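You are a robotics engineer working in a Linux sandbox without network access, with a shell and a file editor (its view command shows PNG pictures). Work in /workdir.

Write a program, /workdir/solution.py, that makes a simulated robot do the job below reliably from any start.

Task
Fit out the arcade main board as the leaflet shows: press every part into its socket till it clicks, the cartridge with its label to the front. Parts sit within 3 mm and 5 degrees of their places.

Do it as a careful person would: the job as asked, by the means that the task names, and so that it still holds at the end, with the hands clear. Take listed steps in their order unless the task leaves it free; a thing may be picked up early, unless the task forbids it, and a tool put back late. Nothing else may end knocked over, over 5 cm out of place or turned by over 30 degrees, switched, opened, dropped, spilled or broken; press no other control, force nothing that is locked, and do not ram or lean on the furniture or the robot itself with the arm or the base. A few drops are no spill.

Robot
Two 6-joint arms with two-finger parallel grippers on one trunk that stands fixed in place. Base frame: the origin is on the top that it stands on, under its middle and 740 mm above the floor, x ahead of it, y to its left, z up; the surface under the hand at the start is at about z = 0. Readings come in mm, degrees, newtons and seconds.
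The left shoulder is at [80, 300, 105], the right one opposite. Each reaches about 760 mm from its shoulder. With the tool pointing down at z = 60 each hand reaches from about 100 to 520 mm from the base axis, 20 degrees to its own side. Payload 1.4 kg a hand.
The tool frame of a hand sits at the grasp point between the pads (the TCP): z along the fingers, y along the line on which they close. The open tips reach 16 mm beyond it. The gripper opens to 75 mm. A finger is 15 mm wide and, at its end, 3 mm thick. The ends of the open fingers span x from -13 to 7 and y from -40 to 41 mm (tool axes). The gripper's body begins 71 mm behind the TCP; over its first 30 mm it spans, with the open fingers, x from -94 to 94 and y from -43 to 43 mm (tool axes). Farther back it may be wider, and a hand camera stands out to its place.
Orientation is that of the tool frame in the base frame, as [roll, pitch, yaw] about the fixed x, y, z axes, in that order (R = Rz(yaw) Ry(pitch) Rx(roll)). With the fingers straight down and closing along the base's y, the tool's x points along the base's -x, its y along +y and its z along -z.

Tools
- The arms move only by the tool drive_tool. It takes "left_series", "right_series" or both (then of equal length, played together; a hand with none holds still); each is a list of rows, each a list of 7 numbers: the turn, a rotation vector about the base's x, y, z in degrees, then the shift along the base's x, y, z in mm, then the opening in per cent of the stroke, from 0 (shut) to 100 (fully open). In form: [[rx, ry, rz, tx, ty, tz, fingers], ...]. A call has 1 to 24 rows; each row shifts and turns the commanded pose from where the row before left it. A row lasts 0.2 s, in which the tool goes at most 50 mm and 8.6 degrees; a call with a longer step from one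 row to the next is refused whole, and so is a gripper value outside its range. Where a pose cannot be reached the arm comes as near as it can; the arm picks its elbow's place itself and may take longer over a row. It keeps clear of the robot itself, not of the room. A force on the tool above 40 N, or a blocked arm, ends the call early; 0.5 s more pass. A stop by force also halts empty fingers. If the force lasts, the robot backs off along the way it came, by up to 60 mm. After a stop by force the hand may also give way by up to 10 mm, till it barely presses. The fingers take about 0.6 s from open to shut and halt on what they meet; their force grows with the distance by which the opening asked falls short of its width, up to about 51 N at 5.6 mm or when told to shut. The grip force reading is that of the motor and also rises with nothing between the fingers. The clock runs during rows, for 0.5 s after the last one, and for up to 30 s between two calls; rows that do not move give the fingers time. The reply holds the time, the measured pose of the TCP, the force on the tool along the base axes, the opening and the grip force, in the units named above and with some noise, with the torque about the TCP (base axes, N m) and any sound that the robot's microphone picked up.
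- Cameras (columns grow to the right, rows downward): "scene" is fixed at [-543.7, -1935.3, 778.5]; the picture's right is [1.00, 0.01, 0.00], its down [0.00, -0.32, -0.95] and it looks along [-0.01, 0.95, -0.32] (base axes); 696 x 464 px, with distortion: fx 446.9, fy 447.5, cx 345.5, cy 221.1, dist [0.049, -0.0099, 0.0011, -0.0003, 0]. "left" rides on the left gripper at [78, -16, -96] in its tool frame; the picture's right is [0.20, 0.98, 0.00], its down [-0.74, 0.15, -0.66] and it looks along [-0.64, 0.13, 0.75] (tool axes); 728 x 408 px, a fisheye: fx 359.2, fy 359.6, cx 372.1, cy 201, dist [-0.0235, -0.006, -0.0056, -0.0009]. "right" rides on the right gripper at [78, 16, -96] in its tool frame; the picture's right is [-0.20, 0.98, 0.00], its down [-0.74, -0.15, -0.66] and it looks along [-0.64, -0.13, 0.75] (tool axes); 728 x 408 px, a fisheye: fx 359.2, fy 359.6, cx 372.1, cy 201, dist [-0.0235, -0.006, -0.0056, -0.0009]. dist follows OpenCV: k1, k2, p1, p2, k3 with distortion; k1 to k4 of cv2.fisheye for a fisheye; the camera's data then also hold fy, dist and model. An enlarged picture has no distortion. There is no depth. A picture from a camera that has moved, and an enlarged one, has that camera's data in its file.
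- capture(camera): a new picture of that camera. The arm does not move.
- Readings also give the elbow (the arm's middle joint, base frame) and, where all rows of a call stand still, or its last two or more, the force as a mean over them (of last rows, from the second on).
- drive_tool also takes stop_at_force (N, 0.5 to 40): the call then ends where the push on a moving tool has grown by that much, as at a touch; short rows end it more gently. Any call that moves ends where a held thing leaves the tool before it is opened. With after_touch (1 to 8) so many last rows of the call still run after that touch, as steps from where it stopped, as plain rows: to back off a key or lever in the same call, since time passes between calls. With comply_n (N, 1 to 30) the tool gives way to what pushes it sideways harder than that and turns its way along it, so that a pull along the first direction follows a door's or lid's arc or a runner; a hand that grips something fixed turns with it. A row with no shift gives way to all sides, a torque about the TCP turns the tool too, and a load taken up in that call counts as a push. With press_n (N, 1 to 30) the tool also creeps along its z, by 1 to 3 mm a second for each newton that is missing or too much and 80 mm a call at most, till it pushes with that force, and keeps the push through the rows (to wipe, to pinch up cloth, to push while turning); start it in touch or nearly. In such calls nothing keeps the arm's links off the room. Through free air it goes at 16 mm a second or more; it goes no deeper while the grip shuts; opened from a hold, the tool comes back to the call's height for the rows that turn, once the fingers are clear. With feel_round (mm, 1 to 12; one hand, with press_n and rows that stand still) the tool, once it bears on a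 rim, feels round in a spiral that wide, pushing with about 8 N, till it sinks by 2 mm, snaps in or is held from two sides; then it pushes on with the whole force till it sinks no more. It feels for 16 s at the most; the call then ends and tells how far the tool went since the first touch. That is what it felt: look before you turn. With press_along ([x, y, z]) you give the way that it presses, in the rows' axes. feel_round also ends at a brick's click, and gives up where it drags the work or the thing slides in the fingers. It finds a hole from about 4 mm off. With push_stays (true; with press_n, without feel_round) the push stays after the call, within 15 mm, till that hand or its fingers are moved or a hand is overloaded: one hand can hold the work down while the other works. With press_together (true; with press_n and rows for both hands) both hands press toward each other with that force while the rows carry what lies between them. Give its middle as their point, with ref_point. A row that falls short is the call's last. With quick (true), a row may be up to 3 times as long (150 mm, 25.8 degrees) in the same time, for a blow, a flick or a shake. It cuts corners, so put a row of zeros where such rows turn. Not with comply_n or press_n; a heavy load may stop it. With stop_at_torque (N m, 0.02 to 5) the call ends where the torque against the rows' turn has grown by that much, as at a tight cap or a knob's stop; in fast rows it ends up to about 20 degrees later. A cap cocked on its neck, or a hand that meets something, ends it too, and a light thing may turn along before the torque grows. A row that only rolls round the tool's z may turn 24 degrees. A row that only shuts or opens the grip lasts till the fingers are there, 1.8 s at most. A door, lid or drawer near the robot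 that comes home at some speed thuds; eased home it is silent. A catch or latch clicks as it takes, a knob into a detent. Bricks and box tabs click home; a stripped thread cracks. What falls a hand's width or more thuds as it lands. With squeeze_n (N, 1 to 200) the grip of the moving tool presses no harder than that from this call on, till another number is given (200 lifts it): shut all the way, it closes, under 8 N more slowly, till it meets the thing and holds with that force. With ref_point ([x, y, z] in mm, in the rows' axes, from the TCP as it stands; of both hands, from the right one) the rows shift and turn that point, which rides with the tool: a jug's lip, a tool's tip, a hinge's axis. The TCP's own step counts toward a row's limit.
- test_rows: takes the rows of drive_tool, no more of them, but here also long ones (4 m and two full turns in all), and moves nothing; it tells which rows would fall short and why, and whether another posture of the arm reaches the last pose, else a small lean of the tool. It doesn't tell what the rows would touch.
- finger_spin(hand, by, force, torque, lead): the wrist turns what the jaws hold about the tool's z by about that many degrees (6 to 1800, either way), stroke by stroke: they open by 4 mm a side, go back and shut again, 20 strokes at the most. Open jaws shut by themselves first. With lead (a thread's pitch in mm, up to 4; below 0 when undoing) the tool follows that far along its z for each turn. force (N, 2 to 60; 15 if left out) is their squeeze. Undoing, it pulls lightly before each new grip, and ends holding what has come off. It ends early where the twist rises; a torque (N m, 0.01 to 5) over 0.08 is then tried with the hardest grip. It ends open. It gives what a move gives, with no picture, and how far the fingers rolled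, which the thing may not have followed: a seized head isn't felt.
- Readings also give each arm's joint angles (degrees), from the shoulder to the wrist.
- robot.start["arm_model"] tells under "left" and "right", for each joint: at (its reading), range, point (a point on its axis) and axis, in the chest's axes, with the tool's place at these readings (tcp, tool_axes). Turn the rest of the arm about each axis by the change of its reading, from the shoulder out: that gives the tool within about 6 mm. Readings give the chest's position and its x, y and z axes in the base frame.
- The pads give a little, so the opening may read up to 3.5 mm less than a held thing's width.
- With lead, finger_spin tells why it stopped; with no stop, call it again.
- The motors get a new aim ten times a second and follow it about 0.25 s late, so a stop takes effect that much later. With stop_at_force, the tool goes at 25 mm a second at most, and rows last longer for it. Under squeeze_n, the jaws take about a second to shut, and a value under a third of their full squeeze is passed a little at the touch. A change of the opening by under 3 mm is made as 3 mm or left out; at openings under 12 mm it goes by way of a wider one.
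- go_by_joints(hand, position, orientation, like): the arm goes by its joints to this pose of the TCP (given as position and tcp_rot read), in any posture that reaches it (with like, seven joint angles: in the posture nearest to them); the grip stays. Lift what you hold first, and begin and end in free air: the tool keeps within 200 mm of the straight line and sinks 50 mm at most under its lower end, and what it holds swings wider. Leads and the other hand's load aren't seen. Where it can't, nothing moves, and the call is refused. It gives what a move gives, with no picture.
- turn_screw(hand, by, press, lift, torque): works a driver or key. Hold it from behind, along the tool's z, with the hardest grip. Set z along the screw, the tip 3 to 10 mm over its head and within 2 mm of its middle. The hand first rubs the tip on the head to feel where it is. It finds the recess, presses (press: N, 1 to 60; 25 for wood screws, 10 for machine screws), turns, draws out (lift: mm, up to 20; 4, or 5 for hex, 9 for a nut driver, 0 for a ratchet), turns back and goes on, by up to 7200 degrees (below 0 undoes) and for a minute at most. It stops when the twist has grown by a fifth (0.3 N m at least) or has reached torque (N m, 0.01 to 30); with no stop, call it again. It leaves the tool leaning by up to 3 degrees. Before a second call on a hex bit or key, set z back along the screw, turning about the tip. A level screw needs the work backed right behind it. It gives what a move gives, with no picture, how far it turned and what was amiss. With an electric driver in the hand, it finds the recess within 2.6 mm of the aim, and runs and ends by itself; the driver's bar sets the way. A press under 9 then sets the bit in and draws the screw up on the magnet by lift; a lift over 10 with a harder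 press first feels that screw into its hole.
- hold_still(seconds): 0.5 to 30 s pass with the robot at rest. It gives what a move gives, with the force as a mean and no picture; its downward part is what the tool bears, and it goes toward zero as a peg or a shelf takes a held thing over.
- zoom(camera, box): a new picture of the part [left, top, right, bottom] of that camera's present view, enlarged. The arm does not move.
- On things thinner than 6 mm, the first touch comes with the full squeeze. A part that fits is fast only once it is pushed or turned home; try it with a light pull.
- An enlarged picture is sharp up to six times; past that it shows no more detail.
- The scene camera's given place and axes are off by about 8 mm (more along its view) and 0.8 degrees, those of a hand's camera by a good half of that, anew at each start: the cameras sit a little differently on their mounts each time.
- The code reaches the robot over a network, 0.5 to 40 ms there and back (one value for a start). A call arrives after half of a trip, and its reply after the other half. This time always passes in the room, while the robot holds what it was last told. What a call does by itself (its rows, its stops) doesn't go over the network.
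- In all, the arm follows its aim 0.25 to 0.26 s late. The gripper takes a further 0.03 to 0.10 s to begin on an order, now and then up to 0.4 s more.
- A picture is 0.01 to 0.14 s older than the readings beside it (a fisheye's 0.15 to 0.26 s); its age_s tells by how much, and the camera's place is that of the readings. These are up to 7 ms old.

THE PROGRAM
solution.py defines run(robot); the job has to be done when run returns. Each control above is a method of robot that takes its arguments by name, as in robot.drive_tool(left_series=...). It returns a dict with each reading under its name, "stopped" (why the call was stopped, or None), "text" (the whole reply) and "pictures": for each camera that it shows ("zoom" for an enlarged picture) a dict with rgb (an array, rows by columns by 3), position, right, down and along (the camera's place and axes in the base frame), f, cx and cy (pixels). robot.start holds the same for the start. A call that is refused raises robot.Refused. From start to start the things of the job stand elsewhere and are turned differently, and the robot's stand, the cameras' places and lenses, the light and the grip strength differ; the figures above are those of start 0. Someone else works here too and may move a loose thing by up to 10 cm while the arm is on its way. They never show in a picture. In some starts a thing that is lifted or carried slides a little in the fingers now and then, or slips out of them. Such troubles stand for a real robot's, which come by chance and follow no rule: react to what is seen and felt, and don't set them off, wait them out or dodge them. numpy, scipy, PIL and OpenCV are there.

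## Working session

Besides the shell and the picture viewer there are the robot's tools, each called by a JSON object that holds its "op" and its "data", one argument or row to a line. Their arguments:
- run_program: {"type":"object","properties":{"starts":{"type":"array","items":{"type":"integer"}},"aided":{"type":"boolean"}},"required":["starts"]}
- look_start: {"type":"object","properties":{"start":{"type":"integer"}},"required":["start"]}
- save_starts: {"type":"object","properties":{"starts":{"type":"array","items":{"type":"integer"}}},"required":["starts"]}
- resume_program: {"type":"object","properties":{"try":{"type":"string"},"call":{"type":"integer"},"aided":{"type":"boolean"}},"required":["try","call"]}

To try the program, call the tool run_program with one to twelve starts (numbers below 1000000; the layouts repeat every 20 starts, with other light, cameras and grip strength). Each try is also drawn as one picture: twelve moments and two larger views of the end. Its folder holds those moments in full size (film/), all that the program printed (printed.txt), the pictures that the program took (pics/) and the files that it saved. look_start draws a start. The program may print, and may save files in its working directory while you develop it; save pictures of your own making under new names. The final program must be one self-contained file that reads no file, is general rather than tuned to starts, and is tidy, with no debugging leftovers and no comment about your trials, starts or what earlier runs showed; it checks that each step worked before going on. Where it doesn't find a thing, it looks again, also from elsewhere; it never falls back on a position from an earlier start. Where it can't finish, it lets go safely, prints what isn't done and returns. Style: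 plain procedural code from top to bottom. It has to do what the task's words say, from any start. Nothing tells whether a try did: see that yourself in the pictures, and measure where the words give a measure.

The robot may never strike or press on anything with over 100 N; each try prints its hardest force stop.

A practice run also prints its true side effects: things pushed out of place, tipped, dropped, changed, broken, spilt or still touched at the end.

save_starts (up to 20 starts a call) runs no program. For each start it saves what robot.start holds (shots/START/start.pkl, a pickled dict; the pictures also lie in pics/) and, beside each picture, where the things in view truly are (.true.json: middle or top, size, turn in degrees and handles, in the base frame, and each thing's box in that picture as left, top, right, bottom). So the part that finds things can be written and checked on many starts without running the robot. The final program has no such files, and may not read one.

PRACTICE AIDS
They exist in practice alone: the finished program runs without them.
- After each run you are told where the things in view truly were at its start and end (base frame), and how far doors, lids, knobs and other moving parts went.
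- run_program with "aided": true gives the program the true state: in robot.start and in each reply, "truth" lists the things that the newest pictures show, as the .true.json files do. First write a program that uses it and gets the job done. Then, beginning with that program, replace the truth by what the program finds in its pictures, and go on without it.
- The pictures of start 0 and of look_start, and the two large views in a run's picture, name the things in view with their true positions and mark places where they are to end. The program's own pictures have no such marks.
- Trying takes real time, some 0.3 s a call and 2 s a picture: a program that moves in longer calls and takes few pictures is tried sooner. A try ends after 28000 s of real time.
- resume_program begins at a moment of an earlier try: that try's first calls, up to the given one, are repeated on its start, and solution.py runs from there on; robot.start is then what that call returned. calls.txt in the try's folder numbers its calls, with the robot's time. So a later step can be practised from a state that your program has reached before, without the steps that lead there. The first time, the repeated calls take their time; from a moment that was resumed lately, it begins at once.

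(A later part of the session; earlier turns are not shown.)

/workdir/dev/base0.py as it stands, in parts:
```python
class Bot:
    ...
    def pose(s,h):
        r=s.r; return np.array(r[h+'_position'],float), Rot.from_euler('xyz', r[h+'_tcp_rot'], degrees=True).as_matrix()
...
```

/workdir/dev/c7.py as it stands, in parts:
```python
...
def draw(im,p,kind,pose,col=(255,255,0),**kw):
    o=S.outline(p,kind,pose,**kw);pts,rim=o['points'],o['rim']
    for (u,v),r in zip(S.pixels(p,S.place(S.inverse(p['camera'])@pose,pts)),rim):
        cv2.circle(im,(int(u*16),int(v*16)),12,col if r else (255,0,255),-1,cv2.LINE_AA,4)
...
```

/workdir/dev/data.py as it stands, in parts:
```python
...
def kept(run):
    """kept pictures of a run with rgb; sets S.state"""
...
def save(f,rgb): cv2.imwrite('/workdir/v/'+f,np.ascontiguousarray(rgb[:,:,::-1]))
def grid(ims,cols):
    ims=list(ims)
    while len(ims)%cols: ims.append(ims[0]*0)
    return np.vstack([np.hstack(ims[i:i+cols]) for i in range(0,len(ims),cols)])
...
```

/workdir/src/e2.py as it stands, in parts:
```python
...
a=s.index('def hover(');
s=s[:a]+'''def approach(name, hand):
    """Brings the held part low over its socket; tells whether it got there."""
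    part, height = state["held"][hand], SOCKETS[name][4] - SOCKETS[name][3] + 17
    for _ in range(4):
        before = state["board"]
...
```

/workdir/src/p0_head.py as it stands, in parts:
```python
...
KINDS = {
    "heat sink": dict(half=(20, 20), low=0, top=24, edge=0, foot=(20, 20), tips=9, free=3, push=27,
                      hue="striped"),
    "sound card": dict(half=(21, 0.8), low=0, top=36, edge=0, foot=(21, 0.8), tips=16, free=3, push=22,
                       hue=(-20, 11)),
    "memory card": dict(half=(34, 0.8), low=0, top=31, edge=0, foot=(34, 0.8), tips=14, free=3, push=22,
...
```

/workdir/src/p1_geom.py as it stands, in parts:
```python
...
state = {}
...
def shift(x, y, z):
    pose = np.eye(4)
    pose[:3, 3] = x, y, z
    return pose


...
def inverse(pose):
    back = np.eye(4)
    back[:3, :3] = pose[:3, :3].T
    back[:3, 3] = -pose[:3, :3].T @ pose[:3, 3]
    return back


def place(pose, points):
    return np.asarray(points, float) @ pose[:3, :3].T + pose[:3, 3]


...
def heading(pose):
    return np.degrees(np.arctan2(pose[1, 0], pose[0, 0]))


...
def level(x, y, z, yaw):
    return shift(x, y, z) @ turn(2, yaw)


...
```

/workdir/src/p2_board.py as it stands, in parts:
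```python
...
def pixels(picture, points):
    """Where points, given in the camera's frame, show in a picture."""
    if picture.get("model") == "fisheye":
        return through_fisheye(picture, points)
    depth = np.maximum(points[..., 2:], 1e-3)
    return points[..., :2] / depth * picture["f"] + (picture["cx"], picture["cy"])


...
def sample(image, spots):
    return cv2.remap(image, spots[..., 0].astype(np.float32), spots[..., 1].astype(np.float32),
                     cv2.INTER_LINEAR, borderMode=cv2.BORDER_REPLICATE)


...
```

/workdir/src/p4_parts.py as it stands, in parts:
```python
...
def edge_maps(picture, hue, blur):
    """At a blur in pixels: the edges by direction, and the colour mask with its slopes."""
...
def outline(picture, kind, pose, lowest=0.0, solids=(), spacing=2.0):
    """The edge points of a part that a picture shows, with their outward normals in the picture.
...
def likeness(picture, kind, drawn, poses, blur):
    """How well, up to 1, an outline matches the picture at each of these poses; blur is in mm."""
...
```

View /workdir/v/a.png

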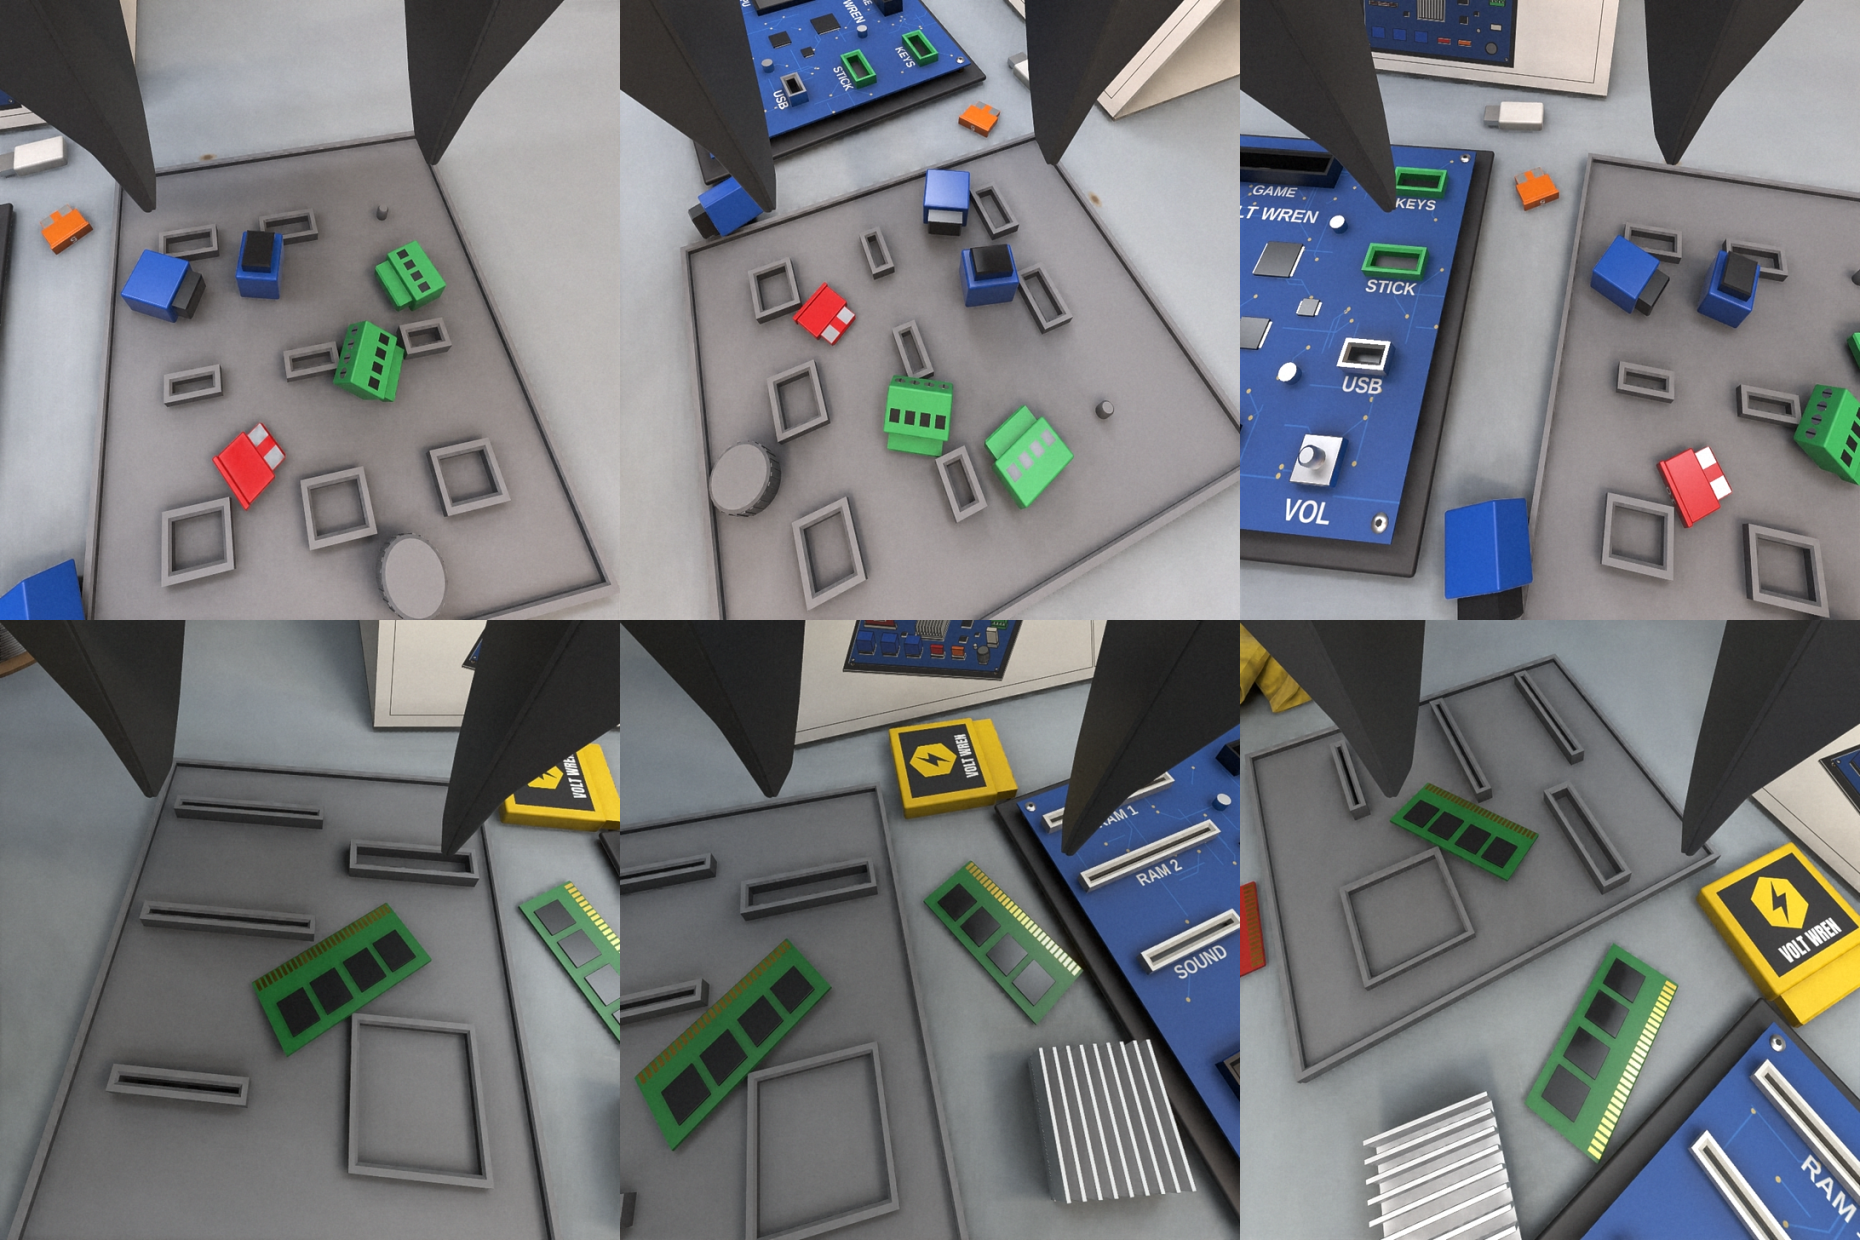

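```bash
cd /workdir/dev; cat > c11.py <<'E'
from data import *
from c7 import draw
from scipy.optimize import minimize
# nests as pseudo kinds
def score(V,half,top,pose,blur):
    S.KINDS['n']=dict(half=half,low=0,top=top,edge=0,hue='dark');S.state['edges']={}
    t=0
    for p in V:
        p['tool']=p['tool'];o=S.outline(p,'n',pose)
        S.SHADOW=1e9
        t+=S.likeness(p,'n',o,pose[None],blur)[0]*o['share']
    return t/len(V)
K,L=kept('024_start52');VR=K[132:135];TR=L['state']['trays']['right']
K,L=kept('025_start57');VL=[k for k in K if k['tag']=='tray'][6:12];TL=L['state']['trays']['left']
right={'relay':[(-48,-60),(0,-60),(48,-60)],'orange fuse':[(-48,-12),(0,-12)],'dongle':[(48,-12)],'plug':[(-48,50),(0,50)]}
left={'heat sink':[(42,-45)],'sound card':[(-42,-50)],'memory card':[(-36,10),(-36,66)],'cartridge':[(45,45)]}
ims=[]
for V,T,N in ((VR,TR,right),(VL,TL,left)):
    print('tray',T[:3,3],S.heading(T));im=V[0]['rgb'].copy()
    for kind,spots in N.items():
        for x,y in spots:
            f=np.add(S.KINDS[kind]['foot'],2.9);best=None
            for dx in range(-6,7,2):
              for dy in range(-6,7,2):
                s=score(V,f,6,T@S.shift(x+dx,y+dy,5),1.0)
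                if best is None or s>best[0]: best=s,dx,dy
            v=np.array([best[1],best[2],0,0,6,0,0.])
            for blur in (0.7,0.35):
                r=minimize(lambda v:-score(V,f+v[2:4],v[4],T@S.level(x+v[0],y+v[1],5+v[5],v[6]),blur),v,method='Nelder-Mead',options=dict(initial_simplex=np.vstack([v,v+np.eye(7)*0.8]),maxfev=250));v=r.x
            print(kind,(x,y),'at',v[:2].round(1),'half',(f+v[2:4]).round(1),'(foot+2.9',f,') top',v[4].round(1),'z',v[5].round(1),'yaw',v[6].round(1),round(-r.fun,2))
            score(V,f+v[2:4],v[4],T,1);draw(im,V[0],'n',T@S.level(x+v[0],y+v[1],5+v[5],v[6]))
    ims.append(im[::-1,::-1])
save('a.png',grid(ims,2))
E
time python3 c11.py
```

```text
tray [ 256.5 -243.5    0. ] -90.0
relay (-48, -60) at [1.8 0.3] half [10.3  9. ] (foot+2.9 [10.9  8.9] ) top 7.7 z -1.0 yaw -0.1 0.54
relay (0, -60) at [1.7 0.1] half [10.4  8.9] (foot+2.9 [10.9  8.9] ) top 8.3 z -1.8 yaw -0.0 0.57
relay (48, -60) at [-1.  -0.6] half [11.3  9.3] (foot+2.9 [10.9  8.9] ) top 0.1 z 3.3 yaw -0.5 0.58
orange fuse (-48, -12) at [ 1.9 -3.1] half [9.7 3.9] (foot+2.9 [10.4  4.5] ) top 7.8 z -0.9 yaw 0.1 0.56
orange fuse (0, -12) at [ 1.9 -3.4] half [9.9 3.7] (foot+2.9 [10.4  4.5] ) top 7.1 z -1.5 yaw -0.6 0.55
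dongle (48, -12) at [-0.2 -3.7] half [8.4 4.3] (foot+2.9 [8.9 5.2] ) top 8.0 z -1.0 yaw 0.1 0.54
plug (-48, 50) at [ 1.4 -2. ] half [11.7  5.4] (foot+2.9 [12.9  6.4] ) top 6.3 z -3.4 yaw -0.2 0.63
plug (0, 50) at [ 2.1 -3.8] half [12.4  5.3] (foot+2.9 [12.9  6.4] ) top 7.3 z -1.0 yaw -0.5 0.58
tray [312.71 241.65   0.  ] -94.5
heat sink (42, -45) at [-1.6  6.3] half [22.3 23.4] (foot+2.9 [22.9 22.9] ) top 4.9 z 0.4 yaw 0.2 0.57
sound card (-42, -50) at [1.8 6.1] half [23.4  3.9] (foot+2.9 [23.9  3.7] ) top 4.3 z 3.6 yaw 0.1 0.38
memory card (-36, 10) at [1.2 2.3] half [35.8  3. ] (foot+2.9 [36.9  3.7] ) top 5.3 z 1.6 yaw 0.1 0.42
memory card (-36, 66) at [4.7 1.4] half [29.5  4. ] (foot+2.9 [36.9  3.7] ) top -0.0 z 7.0 yaw 0.0 0.51
cartridge (45, 45) at [-1.   3.6] half [30.9  8. ] (foot+2.9 [28.9  6.9] ) top -1.1 z 5.7 yaw 0.1 0.62
real	0m20.190s
user	0m19.660s
sys	0m0.623s
```

View /workdir/v/a.png

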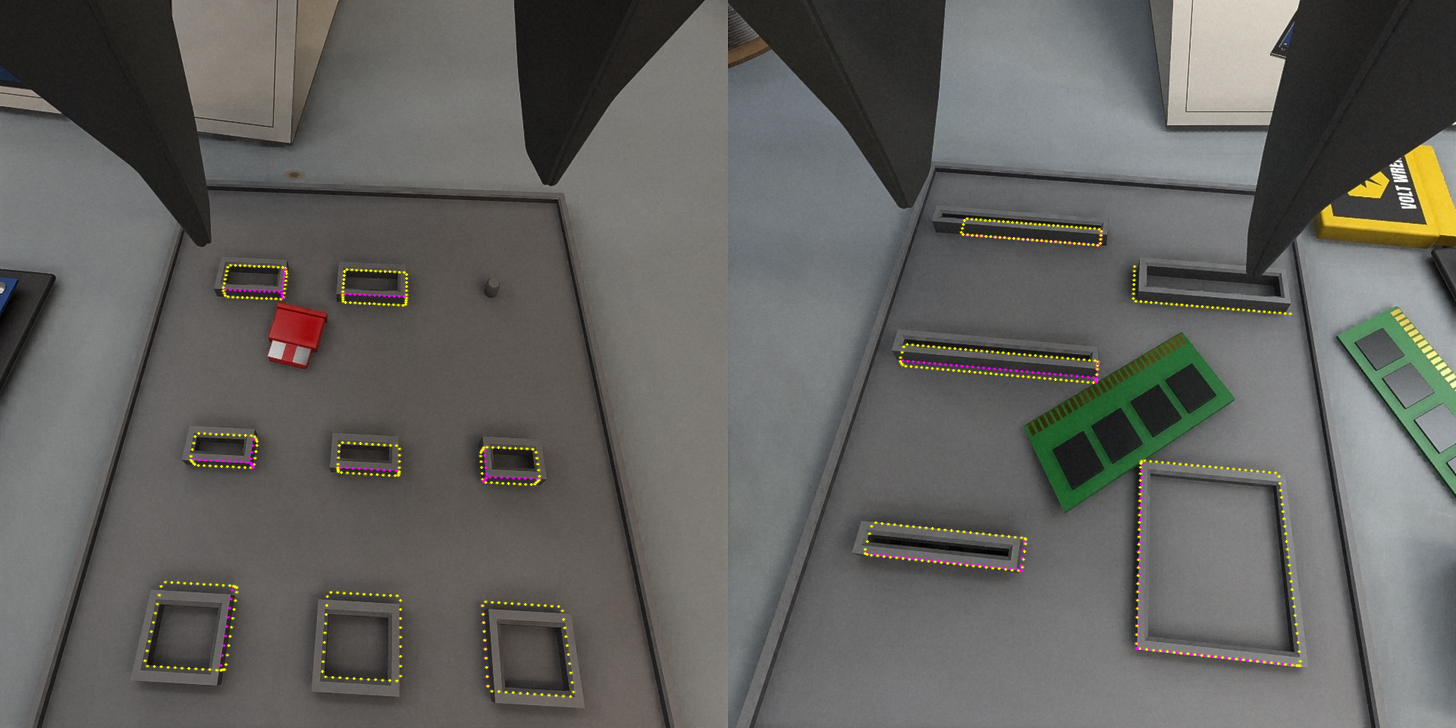

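```bash
cd /workdir/dev; cat > c11.py <<'E'
from data import *
from scipy.optimize import minimize
K,L=kept('024_start52');VR=K[132:135];TR=L['state']['trays']['right']
K,L=kept('025_start57');VL=[k for k in K if k['tag']=='tray'][6:12];TL=L['state']['trays']['left']
right=[('relay',-48,-60),('relay',0,-60),('relay',48,-60),('orange fuse',-48,-12),('orange fuse',0,-12),('dongle',48,-12),('plug',-48,50),('plug',0,50)]
left=[('heat sink',42,-45),('sound card',-42,-50),('memory card',-36,10),('memory card',-36,66),('cartridge',45,45)]
def ring(x,y,a,b,z):
    P=[];D=[]
    for s in (1,-1):
        for t in np.linspace(-1,1,int(a)+2)[1:-1]: P.append((x+t*a,y+s*b,z));D.append((1,0,0))
        for t in np.linspace(-1,1,int(b)+2)[1:-1]: P.append((x+s*a,y+t*b,z));D.append((0,1,0))
    return P,D
def model(N,inner,outer,H):
    P=[];D=[]
    for k,x,y in N:
        for m in (inner,outer):
            p,d=ring(x,y,*np.add(S.KINDS[k]['foot'],m),5+H[k]);P+=p;D+=d
    return np.array(P),np.array(D,float)
def score(V,P,D,T,blur):
    t=[]
    for p in V:
        view=S.inverse(p['camera'])@T;s=S.pixels(p,S.place(view,P));r=S.pixels(p,S.place(view,P+.1*D))-s;r/=np.linalg.norm(r,axis=1)[:,None];u,v=r[:,1],-r[:,0]
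        e=S.edge_maps(p,'dark',blur)[0];ok=(s>3).all(1)&(s<724).all(1)
        t.append(np.sqrt((S.sample(e,s[None])[0]*np.c_[u*u,2*u*v,v*v]).sum(1).clip(0))[ok].mean())
    return np.mean(t)
ims=[]
for V,T,N in ((VR,TR,right),(VL[:3],TL,left)):
    kinds=sorted({n[0] for n in N});P,D=model(N,.7,3.2,dict.fromkeys(kinds,6.5))
    b=max((score(V,P,D,T@S.shift(x,y,0),2),x,y) for x in np.arange(-7,7.1,1) for y in np.arange(-7,7.1,1));print(b)
    def f(v,blur,V): 
        P,D=model(N,v[0],v[1],dict(zip(kinds,v[2:2+len(kinds)])));w=v[2+len(kinds):].reshape(-1,3)
        return -np.mean([score([p],P,D,T@S.level(a[0],a[1],0,a[2]),blur) for p,a in zip(V,w)])
    v=np.r_[.7,3.2,[6.5]*len(kinds),[b[1],b[2],0]*len(V)]
    for blur in (2,1.4,1): r=minimize(f,v,(blur,V),method='Powell',options=dict(maxfev=1500,xtol=.05));v=r.x
    print(v[:2],dict(zip(kinds,v[2:].round(1))),v[2+len(kinds):],r.fun)
    P,D=model(N,v[0],v[1],dict(zip(kinds,v[2:2+len(kinds)])));a=v[2+len(kinds):];im=V[0]['rgb'].copy()
    for u,w in S.pixels(V[0],S.place(S.inverse(V[0]['camera'])@T@S.level(a[0],a[1],0,a[2]),P)): cv2.circle(im,(int(u*16),int(w*16)),10,(255,255,0),-1,cv2.LINE_AA,4)
    ims.append(im[::-1,::-1][150:])
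save('a.png',grid(ims,2))
E
time python3 c11.py
```

```text
(np.float64(0.5950974163264279), np.float64(1.0), np.float64(-2.0))
[1.44 3.5 ] {'dongle': np.float64(8.6), 'orange fuse': np.float64(6.5), 'plug': np.float64(6.6), 'relay': np.float64(6.4)} [ 0.49 -2.25 -0.2   1.07 -2.5  -0.25  1.03 -1.63 -0.2 ] -0.7372976960369103
(np.float64(0.573547189601982), np.float64(-3.0), np.float64(4.0))
[0.34 3.17] {'cartridge': np.float64(7.7), 'heat sink': np.float64(4.8), 'memory card': np.float64(7.9), 'sound card': np.float64(7.1)} [-3.66  3.11  0.03 -3.48  3.27  0.15 -3.26  4.38  0.05] -0.6012094890227414
real	0m11.209s
user	0m11.011s
sys	0m0.349s
```

View /workdir/v/a.png

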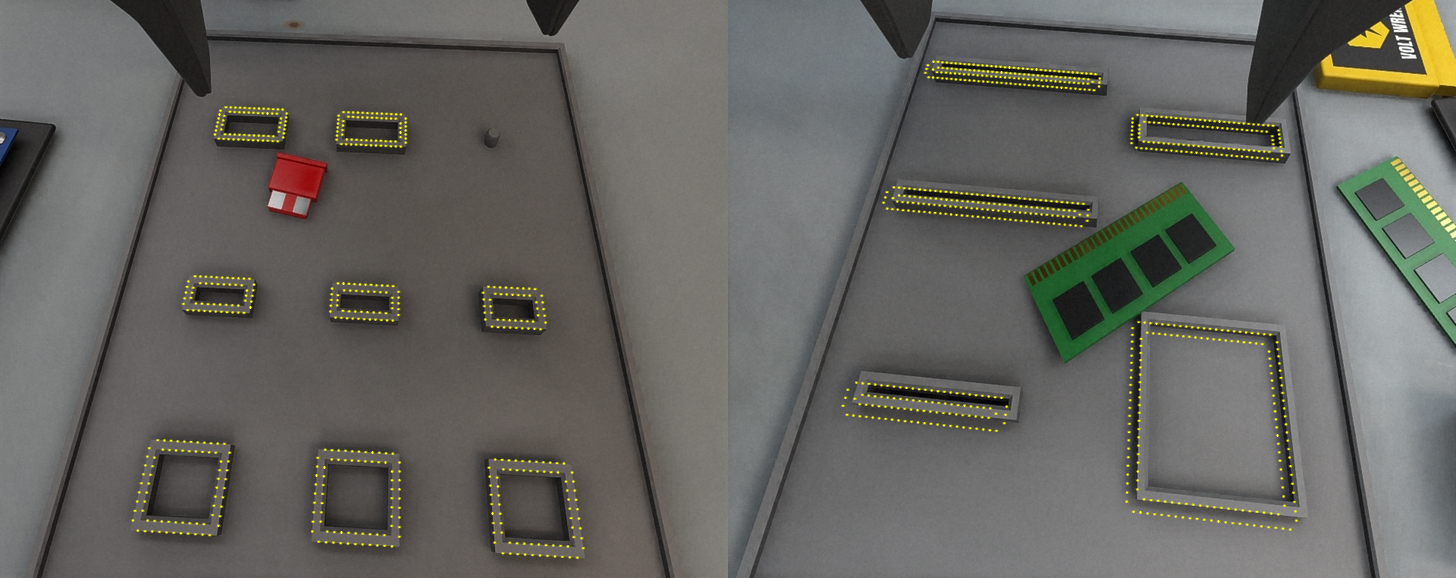

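```bash
cd /workdir/src; ls -la; cat build.sh; wc -l p*.py; cat p0_head.py
```

```text
total 168
drwxr-xr-x  2 agent agent  4096 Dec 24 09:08 .
drwxr-xr-x 10 agent agent  4096 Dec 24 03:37 ..
-rwxr-xr-x  1 agent agent   115 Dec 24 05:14 build.sh
-rw-r--r--  1 agent agent  1911 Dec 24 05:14 dev_tail.py
-rw-r--r--  1 agent agent  3225 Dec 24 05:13 e1.py
-rw-r--r--  1 agent agent  5690 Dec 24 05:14 e2.py
-rw-r--r--  1 agent agent  6951 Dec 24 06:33 e3.py
-rw-r--r--  1 agent agent   209 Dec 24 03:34 ed.py
-rw-r--r--  1 agent agent  6001 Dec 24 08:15 p0_head.py
-rw-r--r--  1 agent agent 12275 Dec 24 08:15 p1_geom.py
-rw-r--r--  1 agent agent 13234 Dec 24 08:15 p2_board.py
-rw-r--r--  1 agent agent  2503 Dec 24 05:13 p3_tray.py
-rw-r--r--  1 agent agent 15110 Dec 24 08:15 p4_parts.py
-rw-r--r--  1 agent agent  6346 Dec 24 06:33 p5_look.py
-rw-r--r--  1 agent agent 10581 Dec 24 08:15 p6_plan.py
-rw-r--r--  1 agent agent 10822 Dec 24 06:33 p7_work.py
-rw-r--r--  1 agent agent  3820 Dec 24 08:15 p9_run.py
-rw-r--r--  1 agent agent  1302 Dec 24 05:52 resume.py
-rw-r--r--  1 agent agent  2417 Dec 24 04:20 t_dither.py
-rw-r--r--  1 agent agent  5480 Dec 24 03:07 t_drag.py
-rw-r--r--  1 agent agent  1557 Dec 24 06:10 t_feel.py
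-rw-r--r--  1 agent agent   719 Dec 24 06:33 t_off.py
-rw-r--r--  1 agent agent   936 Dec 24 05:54 t_push.py
-rw-r--r--  1 agent agent  1669 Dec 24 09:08 t_scatter.py
-rw-r--r--  1 agent agent  3758 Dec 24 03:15 t_survey.py
#!/bin/sh
cd /workdir/src; cat p[0-9]_*.py "$@" dev_tail.py > ../solution.py; python3 -m py_compile ../solution.py
  108 p0_head.py
  308 p1_geom.py
  271 p2_board.py
   43 p3_tray.py
  289 p4_parts.py
  135 p5_look.py
  206 p6_plan.py
  220 p7_work.py
   86 p9_run.py
 1666 total
"""Fit out the arcade main board: every part pressed into its socket, in the leaflet's order.

Lengths are in mm, angles in degrees, forces in N.  A pose is a 4 x 4 matrix in the base frame.
The yellow vias of the board tell where a hand's camera truly is; from them the program learns
the errors of both arms, and it aims each part by a picture that shows part and board together.
"""
import itertools

import cv2
import numpy as np
from scipy.optimize import least_squares
from scipy.spatial import ConvexHull, cKDTree
from scipy.spatial.transform import Rotation

# ---------------------------------------------------------------------------------------------
# The robot

SIDE = {"left": 1, "right": -1}
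JOINT_LOW = np.array([-140.0, -85.0, -86.0, -176.0, -86.0, -117.0])
JOINT_HIGH = np.array([140.0, 115.0, 83.0, -3.0, 86.0, 117.0])
# Degrees by which each joint gives way to one N m.
JOINT_GIVE = np.array([0.72, 0.74, 0.82, 6.5, 6.4, 5.7])
# Degrees of command that each joint's friction swallows, and a shake that dies away through them.
STICTION = np.array([0.25, 0.7, -0.7, 0.35, 0.35, 0.35])
SHAKE = (2.3, -2.0, 1.7, -1.4, 1.2, -1.0, 0.8, -0.6)
CLEAR_HEIGHT = 90.0
# This near the hand, its shadow makes a white or dark part look like the tray.
SHADOW = 75.0
STROKE = 75.0
TIP = 16.0
# Sections of a finger: height along the tool's z, least x, thickness.
FINGER = np.array([(16, -5.5, 2.5), (0, -22, 7), (-16, -40, 11), (-38, -71, 17), (-55, -95, 29)])
# Errors of an arm: joint zeros (6), sag of joints 2 to 5 per N m (4), lean and shift of its
# foot (2 + 3), turn and shift of its camera (3 + 3).
ERROR_MEAN = np.r_[np.zeros(6), 0.02, 0.1, 0.8, 0.7, np.zeros(11)]
ERROR_SPREAD = np.r_[[2.0] * 6, 0.05, 0.08, 0.3, 0.3, 0.8, 0.8, [1.0] * 3, [0.3] * 3, [3.0] * 3]

# ---------------------------------------------------------------------------------------------
# The board: origin in the middle of its blue face, x to the right, y to the back

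PCB_TOP = 16.0
VIAS = np.array([
    (-107.75, 51.54), (-102.90, -24.80), (-92.05, 43.49), (-84.48, 36.69), (-82.03, -0.63),
    (-81.73, -54.67), (-72.44, -43.36), (-57.50, -69.86), (-57.19, 48.65), (-57.17, 52.07),
    (-54.16, -5.63), (-53.52, 23.65), (-53.47, -42.82), (-42.73, -33.21), (-42.32, 12.62),
    (-36.30, 38.20), (-20.73, 64.06), (-17.31, -43.21), (-14.88, -37.37), (-8.84, 30.86),
    (-5.31, -73.65), (-1.86, -55.06), (-0.44, -34.79), (7.70, -41.78), (8.38, 25.58),
    (10.72, 49.11), (12.38, 44.48), (17.26, 39.56), (21.22, -10.64), (22.82, -23.66),
    (29.55, -21.66), (38.97, -4.93), (40.26, 44.34), (51.54, 22.90), (53.23, -40.48),
    (55.54, 45.34), (57.94, 61.29), (58.07, -49.07), (58.68, 13.61), (61.67, 58.86),
    (62.53, -35.01), (62.94, 52.45), (62.96, -3.43), (69.66, -23.35), (75.93, -62.61),
    (75.95, -65.25), (80.48, -7.37), (83.52, -11.64), (84.24, -23.94), (100.47, -45.62),
    (100.74, -39.60), (101.05, -59.78), (106.07, -8.02), (107.65, 37.88), (108.30, 72.44),
    (116.21, 13.34), (119.15, -11.22)])
BOARD_HALF = np.array([128.0, 88.0])
TRAY_HALF = np.array([85.0, 98.0])
TRAY_FLOOR = 5.0

# The sockets in the leaflet's order: the part that each takes, its x and y, and the heights of
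# its floor and its mouth.
SOCKETS = {
    "CPU": ("heat sink", -10, -3, -0.2, 4.8),
    "SOUND": ("sound card", -88, -8, -0.2, 5.8),
    "RAM 2": ("memory card", -78, 30, -0.2, 5.8),
    "RAM 1": ("memory card", -78, 62, -0.2, 5.8),
    "GAME": ("cartridge", 24, 58, -0.2, 11.8),
    "USB": ("dongle", 96, -26, -0.2, 8.8),
    "KEYS": ("plug", 96, 56, -0.2, 6.8),
    "STICK": ("plug", 96, 14, -0.2, 6.8),
    "K1": ("relay", -98, -54, -0.2, 6.8),
    "K2": ("relay", -62, -54, -0.2, 6.8),
    "K3": ("relay", -26, -54, -0.2, 6.8),
    "VOL": ("knob", 90, -60, 6.0, 16.0),
    "5 A": ("orange fuse", 46, -56, -0.2, 6.8),
    "10 A": ("red fuse", 12, -56, -0.2, 6.8),
}

# ---------------------------------------------------------------------------------------------
# The parts: origin in the middle of the foot, x along the long side, the front towards -y.
# half: half length and width of the body, which reaches from low to top; edge: its rounding;
# taper: by how much it is narrower below;
# foot: half length and width below the body; tips: height at which the fingertips hold it;
# free: how far it sinks into its socket under a light push, at the least; push: the most it gets;
# hue: range of its colour; mark: dark spots that only the front has.

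KINDS = {
    "heat sink": dict(half=(20, 20), low=0, top=24, edge=0, foot=(20, 20), tips=9, free=3, push=27,
                      hue="striped"),
    "sound card": dict(half=(21, 0.8), low=0, top=36, edge=0, foot=(21, 0.8), tips=16, free=3, push=22,
                       hue=(-20, 11)),
    "memory card": dict(half=(34, 0.8), low=0, top=31, edge=0, foot=(34, 0.8), tips=14, free=3, push=22,
                        hue=(100, 170)),
    "cartridge": dict(half=(28, 6), low=12, top=62, edge=1.5, foot=(26, 4), tips=38, free=3, push=32,
                      hue=(36, 65), mark=[(x, z) for x in (-19, -16, 16, 19) for z in (33, 39, 45)]),
    "dongle": dict(half=(8.5, 4), low=10, top=35, edge=1.5, foot=(6, 2.3), tips=18, free=0.5, push=22,
                   hue="white"),
    "plug": dict(half=(12, 7), low=7, top=23, edge=0.6, foot=(10, 3.5), tips=10, free=0.5, push=22,
                 hue=(100, 170)),
    "relay": dict(half=(11, 9), low=7, top=29, edge=1.0, foot=(8, 6), tips=13, free=0.5, push=22,
                  hue=(205, 245)),
    "knob": dict(half=(10, 10), low=0, top=18, edge=1.0, foot=(10, 10), tips=5, free=3, push=22,
                 hue="dark"),
    "orange fuse": dict(half=(10, 3), low=8.3, top=21, edge=0.3, foot=(7.5, 1.6), tips=10, free=0.5, push=22,
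                        hue=(11, 36), taper=0.6),
    "red fuse": dict(half=(10, 3), low=8.3, top=21, edge=0.3, foot=(7.5, 1.6), tips=10, free=0.5, push=22,
                     hue=(-20, 11), taper=0.6),
}
TRAY_KINDS = {"left": list(KINDS)[:4], "right": list(KINDS)[4:]}
```

```bash
cd /workdir/src; cat p1_geom.py
```

```text
# What the program knows at present; run() fills it.
state = {}


# ---------------------------------------------------------------------------------------------
# Poses

def turn(axis, angle):
    """The pose turned by an angle about axis 0, 1 or 2."""
    c, s = np.cos(np.radians(angle)), np.sin(np.radians(angle))
    i, j = (axis + 1) % 3, (axis + 2) % 3
    pose = np.eye(4)
    pose[i, i], pose[i, j], pose[j, i], pose[j, j] = c, -s, s, c
    return pose


def shift(x, y, z):
    pose = np.eye(4)
    pose[:3, 3] = x, y, z
    return pose


def nudge(step):
    """The pose of a rotation vector and a shift, given as six numbers."""
    pose = shift(*step[3:6])
    pose[:3, :3] = cv2.Rodrigues(np.radians(np.asarray(step[:3], float)))[0]
    return pose


def inverse(pose):
    back = np.eye(4)
    back[:3, :3] = pose[:3, :3].T
    back[:3, 3] = -pose[:3, :3].T @ pose[:3, 3]
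    return back


def place(pose, points):
    return np.asarray(points, float) @ pose[:3, :3].T + pose[:3, 3]


def difference(target, pose):
    """Rotation vector and shift, in the common axes, that lead from a pose to a target."""
    spin = Rotation.from_matrix(target[:3, :3] @ pose[:3, :3].T).as_rotvec(degrees=True)
    return np.r_[spin, target[:3, 3] - pose[:3, 3]]


def moved(pose, step):
    """The pose after a step as difference() gives it."""
    result = pose.copy()
    result[:3, :3] = nudge(step)[:3, :3] @ pose[:3, :3]
    result[:3, 3] += step[3:]
    return result


def heading(pose):
    return np.degrees(np.arctan2(pose[1, 0], pose[0, 0]))


def wrap(angle):
    return (angle + 180.0) % 360.0 - 180.0


def level(x, y, z, yaw):
    return shift(x, y, z) @ turn(2, yaw)


DOWN = turn(1, 180.0)


# ---------------------------------------------------------------------------------------------
# The arms: ideal chain, and the errors between what the motors read and what is true

def chain(hand, q):
    """The tool's pose at these joint angles, and the frames of the joints."""
    frames = [shift(60, 300 * SIDE[hand], 0) @ turn(2, q[0])]
    for link, axis, angle in (((20, 0, 105), 1, q[1]), ((0, 0, 264), 1, q[2]),
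                              ((245, 0, 60), 1, q[3]), ((0, 0, -73.9), 0, q[4]),
                              ((0, 0, 0), 2, q[5])):
        joint = turn(axis, angle)
        joint[:3, 3] = link
        frames.append(frames[-1] @ joint)
    return frames[-1] @ shift(-44, 0, -166.4) @ DOWN, frames


def joints(hand, pose):
    """Joint angles for a tool pose, and about how many degrees they keep from their ends."""
    wrist = pose[:3, 3] - 44 * pose[:3, 0] - 166.4 * pose[:3, 2] - (60, 300 * SIDE[hand], 105)
    swing = np.arctan2(wrist[1], wrist[0])
    axes = turn(2, -np.degrees(swing))[:3, :3] @ pose[:3, :3]
    pitch = np.arctan2(axes[2, 2], axes[0, 2])
    out = np.hypot(wrist[0], wrist[1]) - 20 - 73.9 * np.cos(pitch)
    up = wrist[2] - 73.9 * np.sin(pitch)
    span = np.hypot(out, up)
    upper = np.arctan2(up, out) + np.arccos(np.clip((6071 + span ** 2) / (528 * span), -1, 1))
    fore = np.arctan2(up - 264 * np.sin(upper), out - 264 * np.cos(upper)) - np.arctan2(60, 245)
    ahead = np.array([np.sin(pitch), 0, -np.cos(pitch)])
    roll = np.arctan2(ahead @ axes[:, 1], ahead @ axes[:, 0])
    q = np.degrees([swing, np.pi / 2 - upper, upper - fore - np.pi / 2, fore - pitch - np.pi / 2,
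                    np.arcsin(np.clip(axes[1, 2], -1, 1)), roll])
    return q, min((q - JOINT_LOW).min(), (JOINT_HIGH - q).min(), (510 - span) / 2)


def posture(hand, reading):
    """Joint angles, ideal pose and the torques of the arm's weight at joints 2 to 5."""
    q = joints(hand, reading)[0]
    ideal, frames = chain(hand, q)
    at = [frame[:3, 3] for frame in frames]
    masses = [(1, 1.0, (at[1] + at[2]) / 2), (2, 1.0, (at[2] + at[3]) / 2), (2, 0.5, at[3]),
              (4, 0.5, at[4]), (4, 0.7, at[4] + 85 * ideal[:3, 2])]
    load = np.zeros(4)
    for j, axis in ((1, 1), (2, 1), (3, 1), (4, 0)):
        lever = sum(mass * (point - at[j]) for link, mass, point in masses if link >= j)
        load[j - 1] = 0.00981 * (lever[0] * frames[j][1, axis] - lever[1] * frames[j][0, axis])
    return q, ideal, load


def arm_error(hand, stance, errors):
    """The motion that takes a pose as read to the true one, in a posture."""
    q, ideal, load = stance
    bent = q + errors[:6]
    bent[1:5] += errors[6:10] * load
    foot = shift(60, 300 * SIDE[hand], 0)
    lean = foot @ nudge(np.r_[errors[10:12], 0, errors[12:15]]) @ inverse(foot)
    return lean @ chain(hand, bent)[0] @ inverse(ideal)


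def reading(hand):
    reply = state["reply"]
    pose = shift(*reply[hand + "_position"])
    pose[:3, :3] = Rotation.from_euler("xyz", reply[hand + "_tcp_rot"], degrees=True).as_matrix()
    return pose


def truly(hand, read):
    return arm_error(hand, posture(hand, read), state["errors"][hand]) @ read


def tool(hand):
    """Where the tool truly is."""
    return truly(hand, reading(hand))


def reading_for(hand, pose):
    """What the motors must read for the tool to be truly at this pose."""
    read = pose
    for _ in range(3):
        read = inverse(arm_error(hand, posture(hand, read), state["errors"][hand])) @ pose
    return read


def reach(hand, pose):
    """Degrees to spare at a true pose; below zero it is out of reach."""
    q, spare = joints(hand, pose)
    if spare < -12 or spare > 25:
        return spare
    return joints(hand, reading_for(hand, pose))[1]


def bent(hand, pose, change):
    """The pose after a small change of the joint angles."""
    q = joints(hand, pose)[0]
    return moved(pose, difference(chain(hand, q + change)[0], chain(hand, q)[0]))


def strained(hand, read, point, force, twist=0.0):
    """The command that makes the soft joints, at this reading, exert a force through a point."""
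    frames = chain(hand, joints(hand, read)[0])[1]
    axes = np.array([frame[:3, axis] for frame, axis in zip(frames, (2, 1, 1, 1, 0, 2))])
    moments = np.cross(point - np.array([frame[:3, 3] for frame in frames]), force) / 1000
    torques = (axes * (moments + (0, 0, twist))).sum(1)
    return bent(hand, read, torques * JOINT_GIVE)


def eased(hand, pose, spare=4.0):
    """The pose, leaned about the TCP no more than it takes to bring it within reach."""
    out = np.degrees(np.arctan2(pose[1, 3] - 300 * SIDE[hand], pose[0, 3] - 60))
    axis, leaned = -turn(2, out)[:3, 1], pose
    for lean in range(0, 46, 3):
        leaned = moved(pose, np.r_[lean * axis, 0, 0, 0])
        q = joints(hand, leaned)[0]
        if q[3] < JOINT_HIGH[3] - spare and q[2] > JOINT_LOW[2] + 28:
            break
    return leaned


# ---------------------------------------------------------------------------------------------
# Moving

def drive(hand, commands, length=30.0, **options):
    """Leads the commanded pose through a list of poses; tells whether it got to the end."""
    opening = float(np.clip(100 * state["opening"][hand] / STROKE, 0, 100))
    pose, steps = state["command"][hand], []
    for command in commands:
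        step = difference(command, pose)
        for left in range(int(max(np.linalg.norm(step[3:]) / length, np.linalg.norm(step[:3]) / 7.5)) + 1, 0, -1):
            # The robot rounds its rows; doing so here keeps both on the same pose.
            step = difference(command, pose) / left
            steps.append(np.r_[step[:3].round(2), step[3:].round(1)])
            pose = moved(pose, steps[-1])
    for first in range(0, len(steps), 24):
        rows = [[*map(float, step), opening] for step in steps[first:first + 24]]
        reply = state["robot"].drive_tool(**{hand + "_series": rows}, **options)
        state["reply"] = reply
        state["clicked"] |= any(line.startswith("heard") and ("snap" in line or "click" in line)
                                for line in reply["text"].splitlines())
        for line in reply["text"].splitlines():  #D
            if line.startswith("heard"): say("      ", line)  #D
        if reply["stopped"] or "out of reach" in reply["text"]:
            state["command"][hand] = bent(hand, reading(hand), state["slack"][hand])
            say("   DRIVE", [l for l in reply["text"].splitlines() if not l.startswith(("left_", "right_", "clock", "chest"))])  #D
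            return False
    state["command"][hand] = pose
    return True


def command_for(hand, pose):
    """The command that brings the tool to rest at a true pose."""
    return bent(hand, reading_for(hand, pose), state["slack"][hand])


def sweep(hand, start, end):
    """Poses between two others, evenly spaced in the joints and never sagging."""
    first, last = joints(hand, start)[0], joints(hand, end)[0]
    count = int(max(np.abs(last - first).max() / 6, np.linalg.norm((end - start)[:3, 3]) / 25)) + 1
    poses = []
    for share in np.arange(1, count) / count:
        pose = chain(hand, first + (last - first) * share)[0]
        pose[2, 3] = max(pose[2, 3], start[2, 3] + (end - start)[2, 3] * share)
        poses.append(eased(hand, pose, 1.0))
    return poses


def settle(hand, pose, by_way_of=()):
    """Brings the tool to rest at a true pose near by, or at the end of a list of commands.

    A last small shake frees the joints from their friction, so that they stop in one place.
    """
    end = command_for(hand, pose)
    if not drive(hand, [*by_way_of, end, *(bent(hand, end, size * STICTION) for size in SHAKE), end]):
        return False
    slack = joints(hand, end)[0] - joints(hand, reading(hand))[0]
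    if np.abs(slack).max() > 3:
        say("   DRIVE astray", slack.round(1))  #D
        state["command"][hand], state["slack"][hand] = reading(hand), np.zeros(6)
        return False
    state["slack"][hand] = 0.35 * state["slack"][hand] + 0.65 * slack
    return True


def jiggle(hand, end, length, twist=0.0, stay=2):
    """Leads the command straight to another with a quiver that keeps joints and parts from sticking."""
    start = state["command"][hand]
    step, quiver = difference(end, start), STICTION + (0, 0, 0, 0, 0, twist)
    count = int(np.linalg.norm(step[3:]) / length) + 1
    return drive(hand, [bent(hand, moved(start, step * min((i + 1) / count, 1)), (-1) ** i * quiver)
                        for i in range(count + stay)] + [end])


def glide(hand, pose, length=15.0):
    """Moves the tool along a straight line to a true pose."""
    return drive(hand, [command_for(hand, pose)], length)


def set_opening(hand, width):
    state["opening"][hand] = width
    return drive(hand, [state["command"][hand]] * 3)


def grip_width(hand):
    return state["reply"][hand + "_grip_width"]


def facing(hand, x, y, z, roll=0.0, lean=0.0, side=0.0):
    """Tool pose whose heading is counted from the line out of the arm's foot."""
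    out = np.degrees(np.arctan2(y - 300 * SIDE[hand], x - 60))
    return shift(x, y, z) @ turn(2, out) @ turn(1, -lean) @ turn(0, side) @ turn(2, roll) @ DOWN


def overhead(hand, pose):
    """The reachable pose over another at which fingers and load clear everything."""
    points = [(x, y, TIP) for x in (-6, 6) for y in (-40, 40)] + [(-95, 0, -55)]
    if state["held"][hand]:
        points += list(place(state["held"][hand]["in hand"], part_corners(state["held"][hand]["kind"])))
    above = eased(hand, pose)
    for _ in range(3):
        rise = above[2, 3] - pose[2, 3] + max(CLEAR_HEIGHT - place(above, points)[:, 2].min(), 0)
        above = eased(hand, shift(0, 0, rise) @ pose)
    return above


def fly(hand, pose, opening=None):
    """Goes up, across and down to a true pose; the fingers take a new opening at the top."""
    here = tool(hand)
    if opening is not None and opening > state["opening"][hand] and here[2, 3] < CLEAR_HEIGHT:
        if not drive(hand, [command_for(hand, overhead(hand, here))]):
            return False
    if opening is not None:
        state["opening"][hand] = opening
    start, end = overhead(hand, here), overhead(hand, pose)
    way = [start, *sweep(hand, start, end), end] if np.abs(difference(pose, here)).max() > 12 else []
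    if end[2, 3] > pose[2, 3] + 30 and way:
        way.append(eased(hand, shift(0, 0, 25) @ pose))
    return settle(hand, pose, [command_for(hand, each) for each in way])


def park(hand):
    return fly(hand, facing(hand, 230, 400 * SIDE[hand], 140))
```

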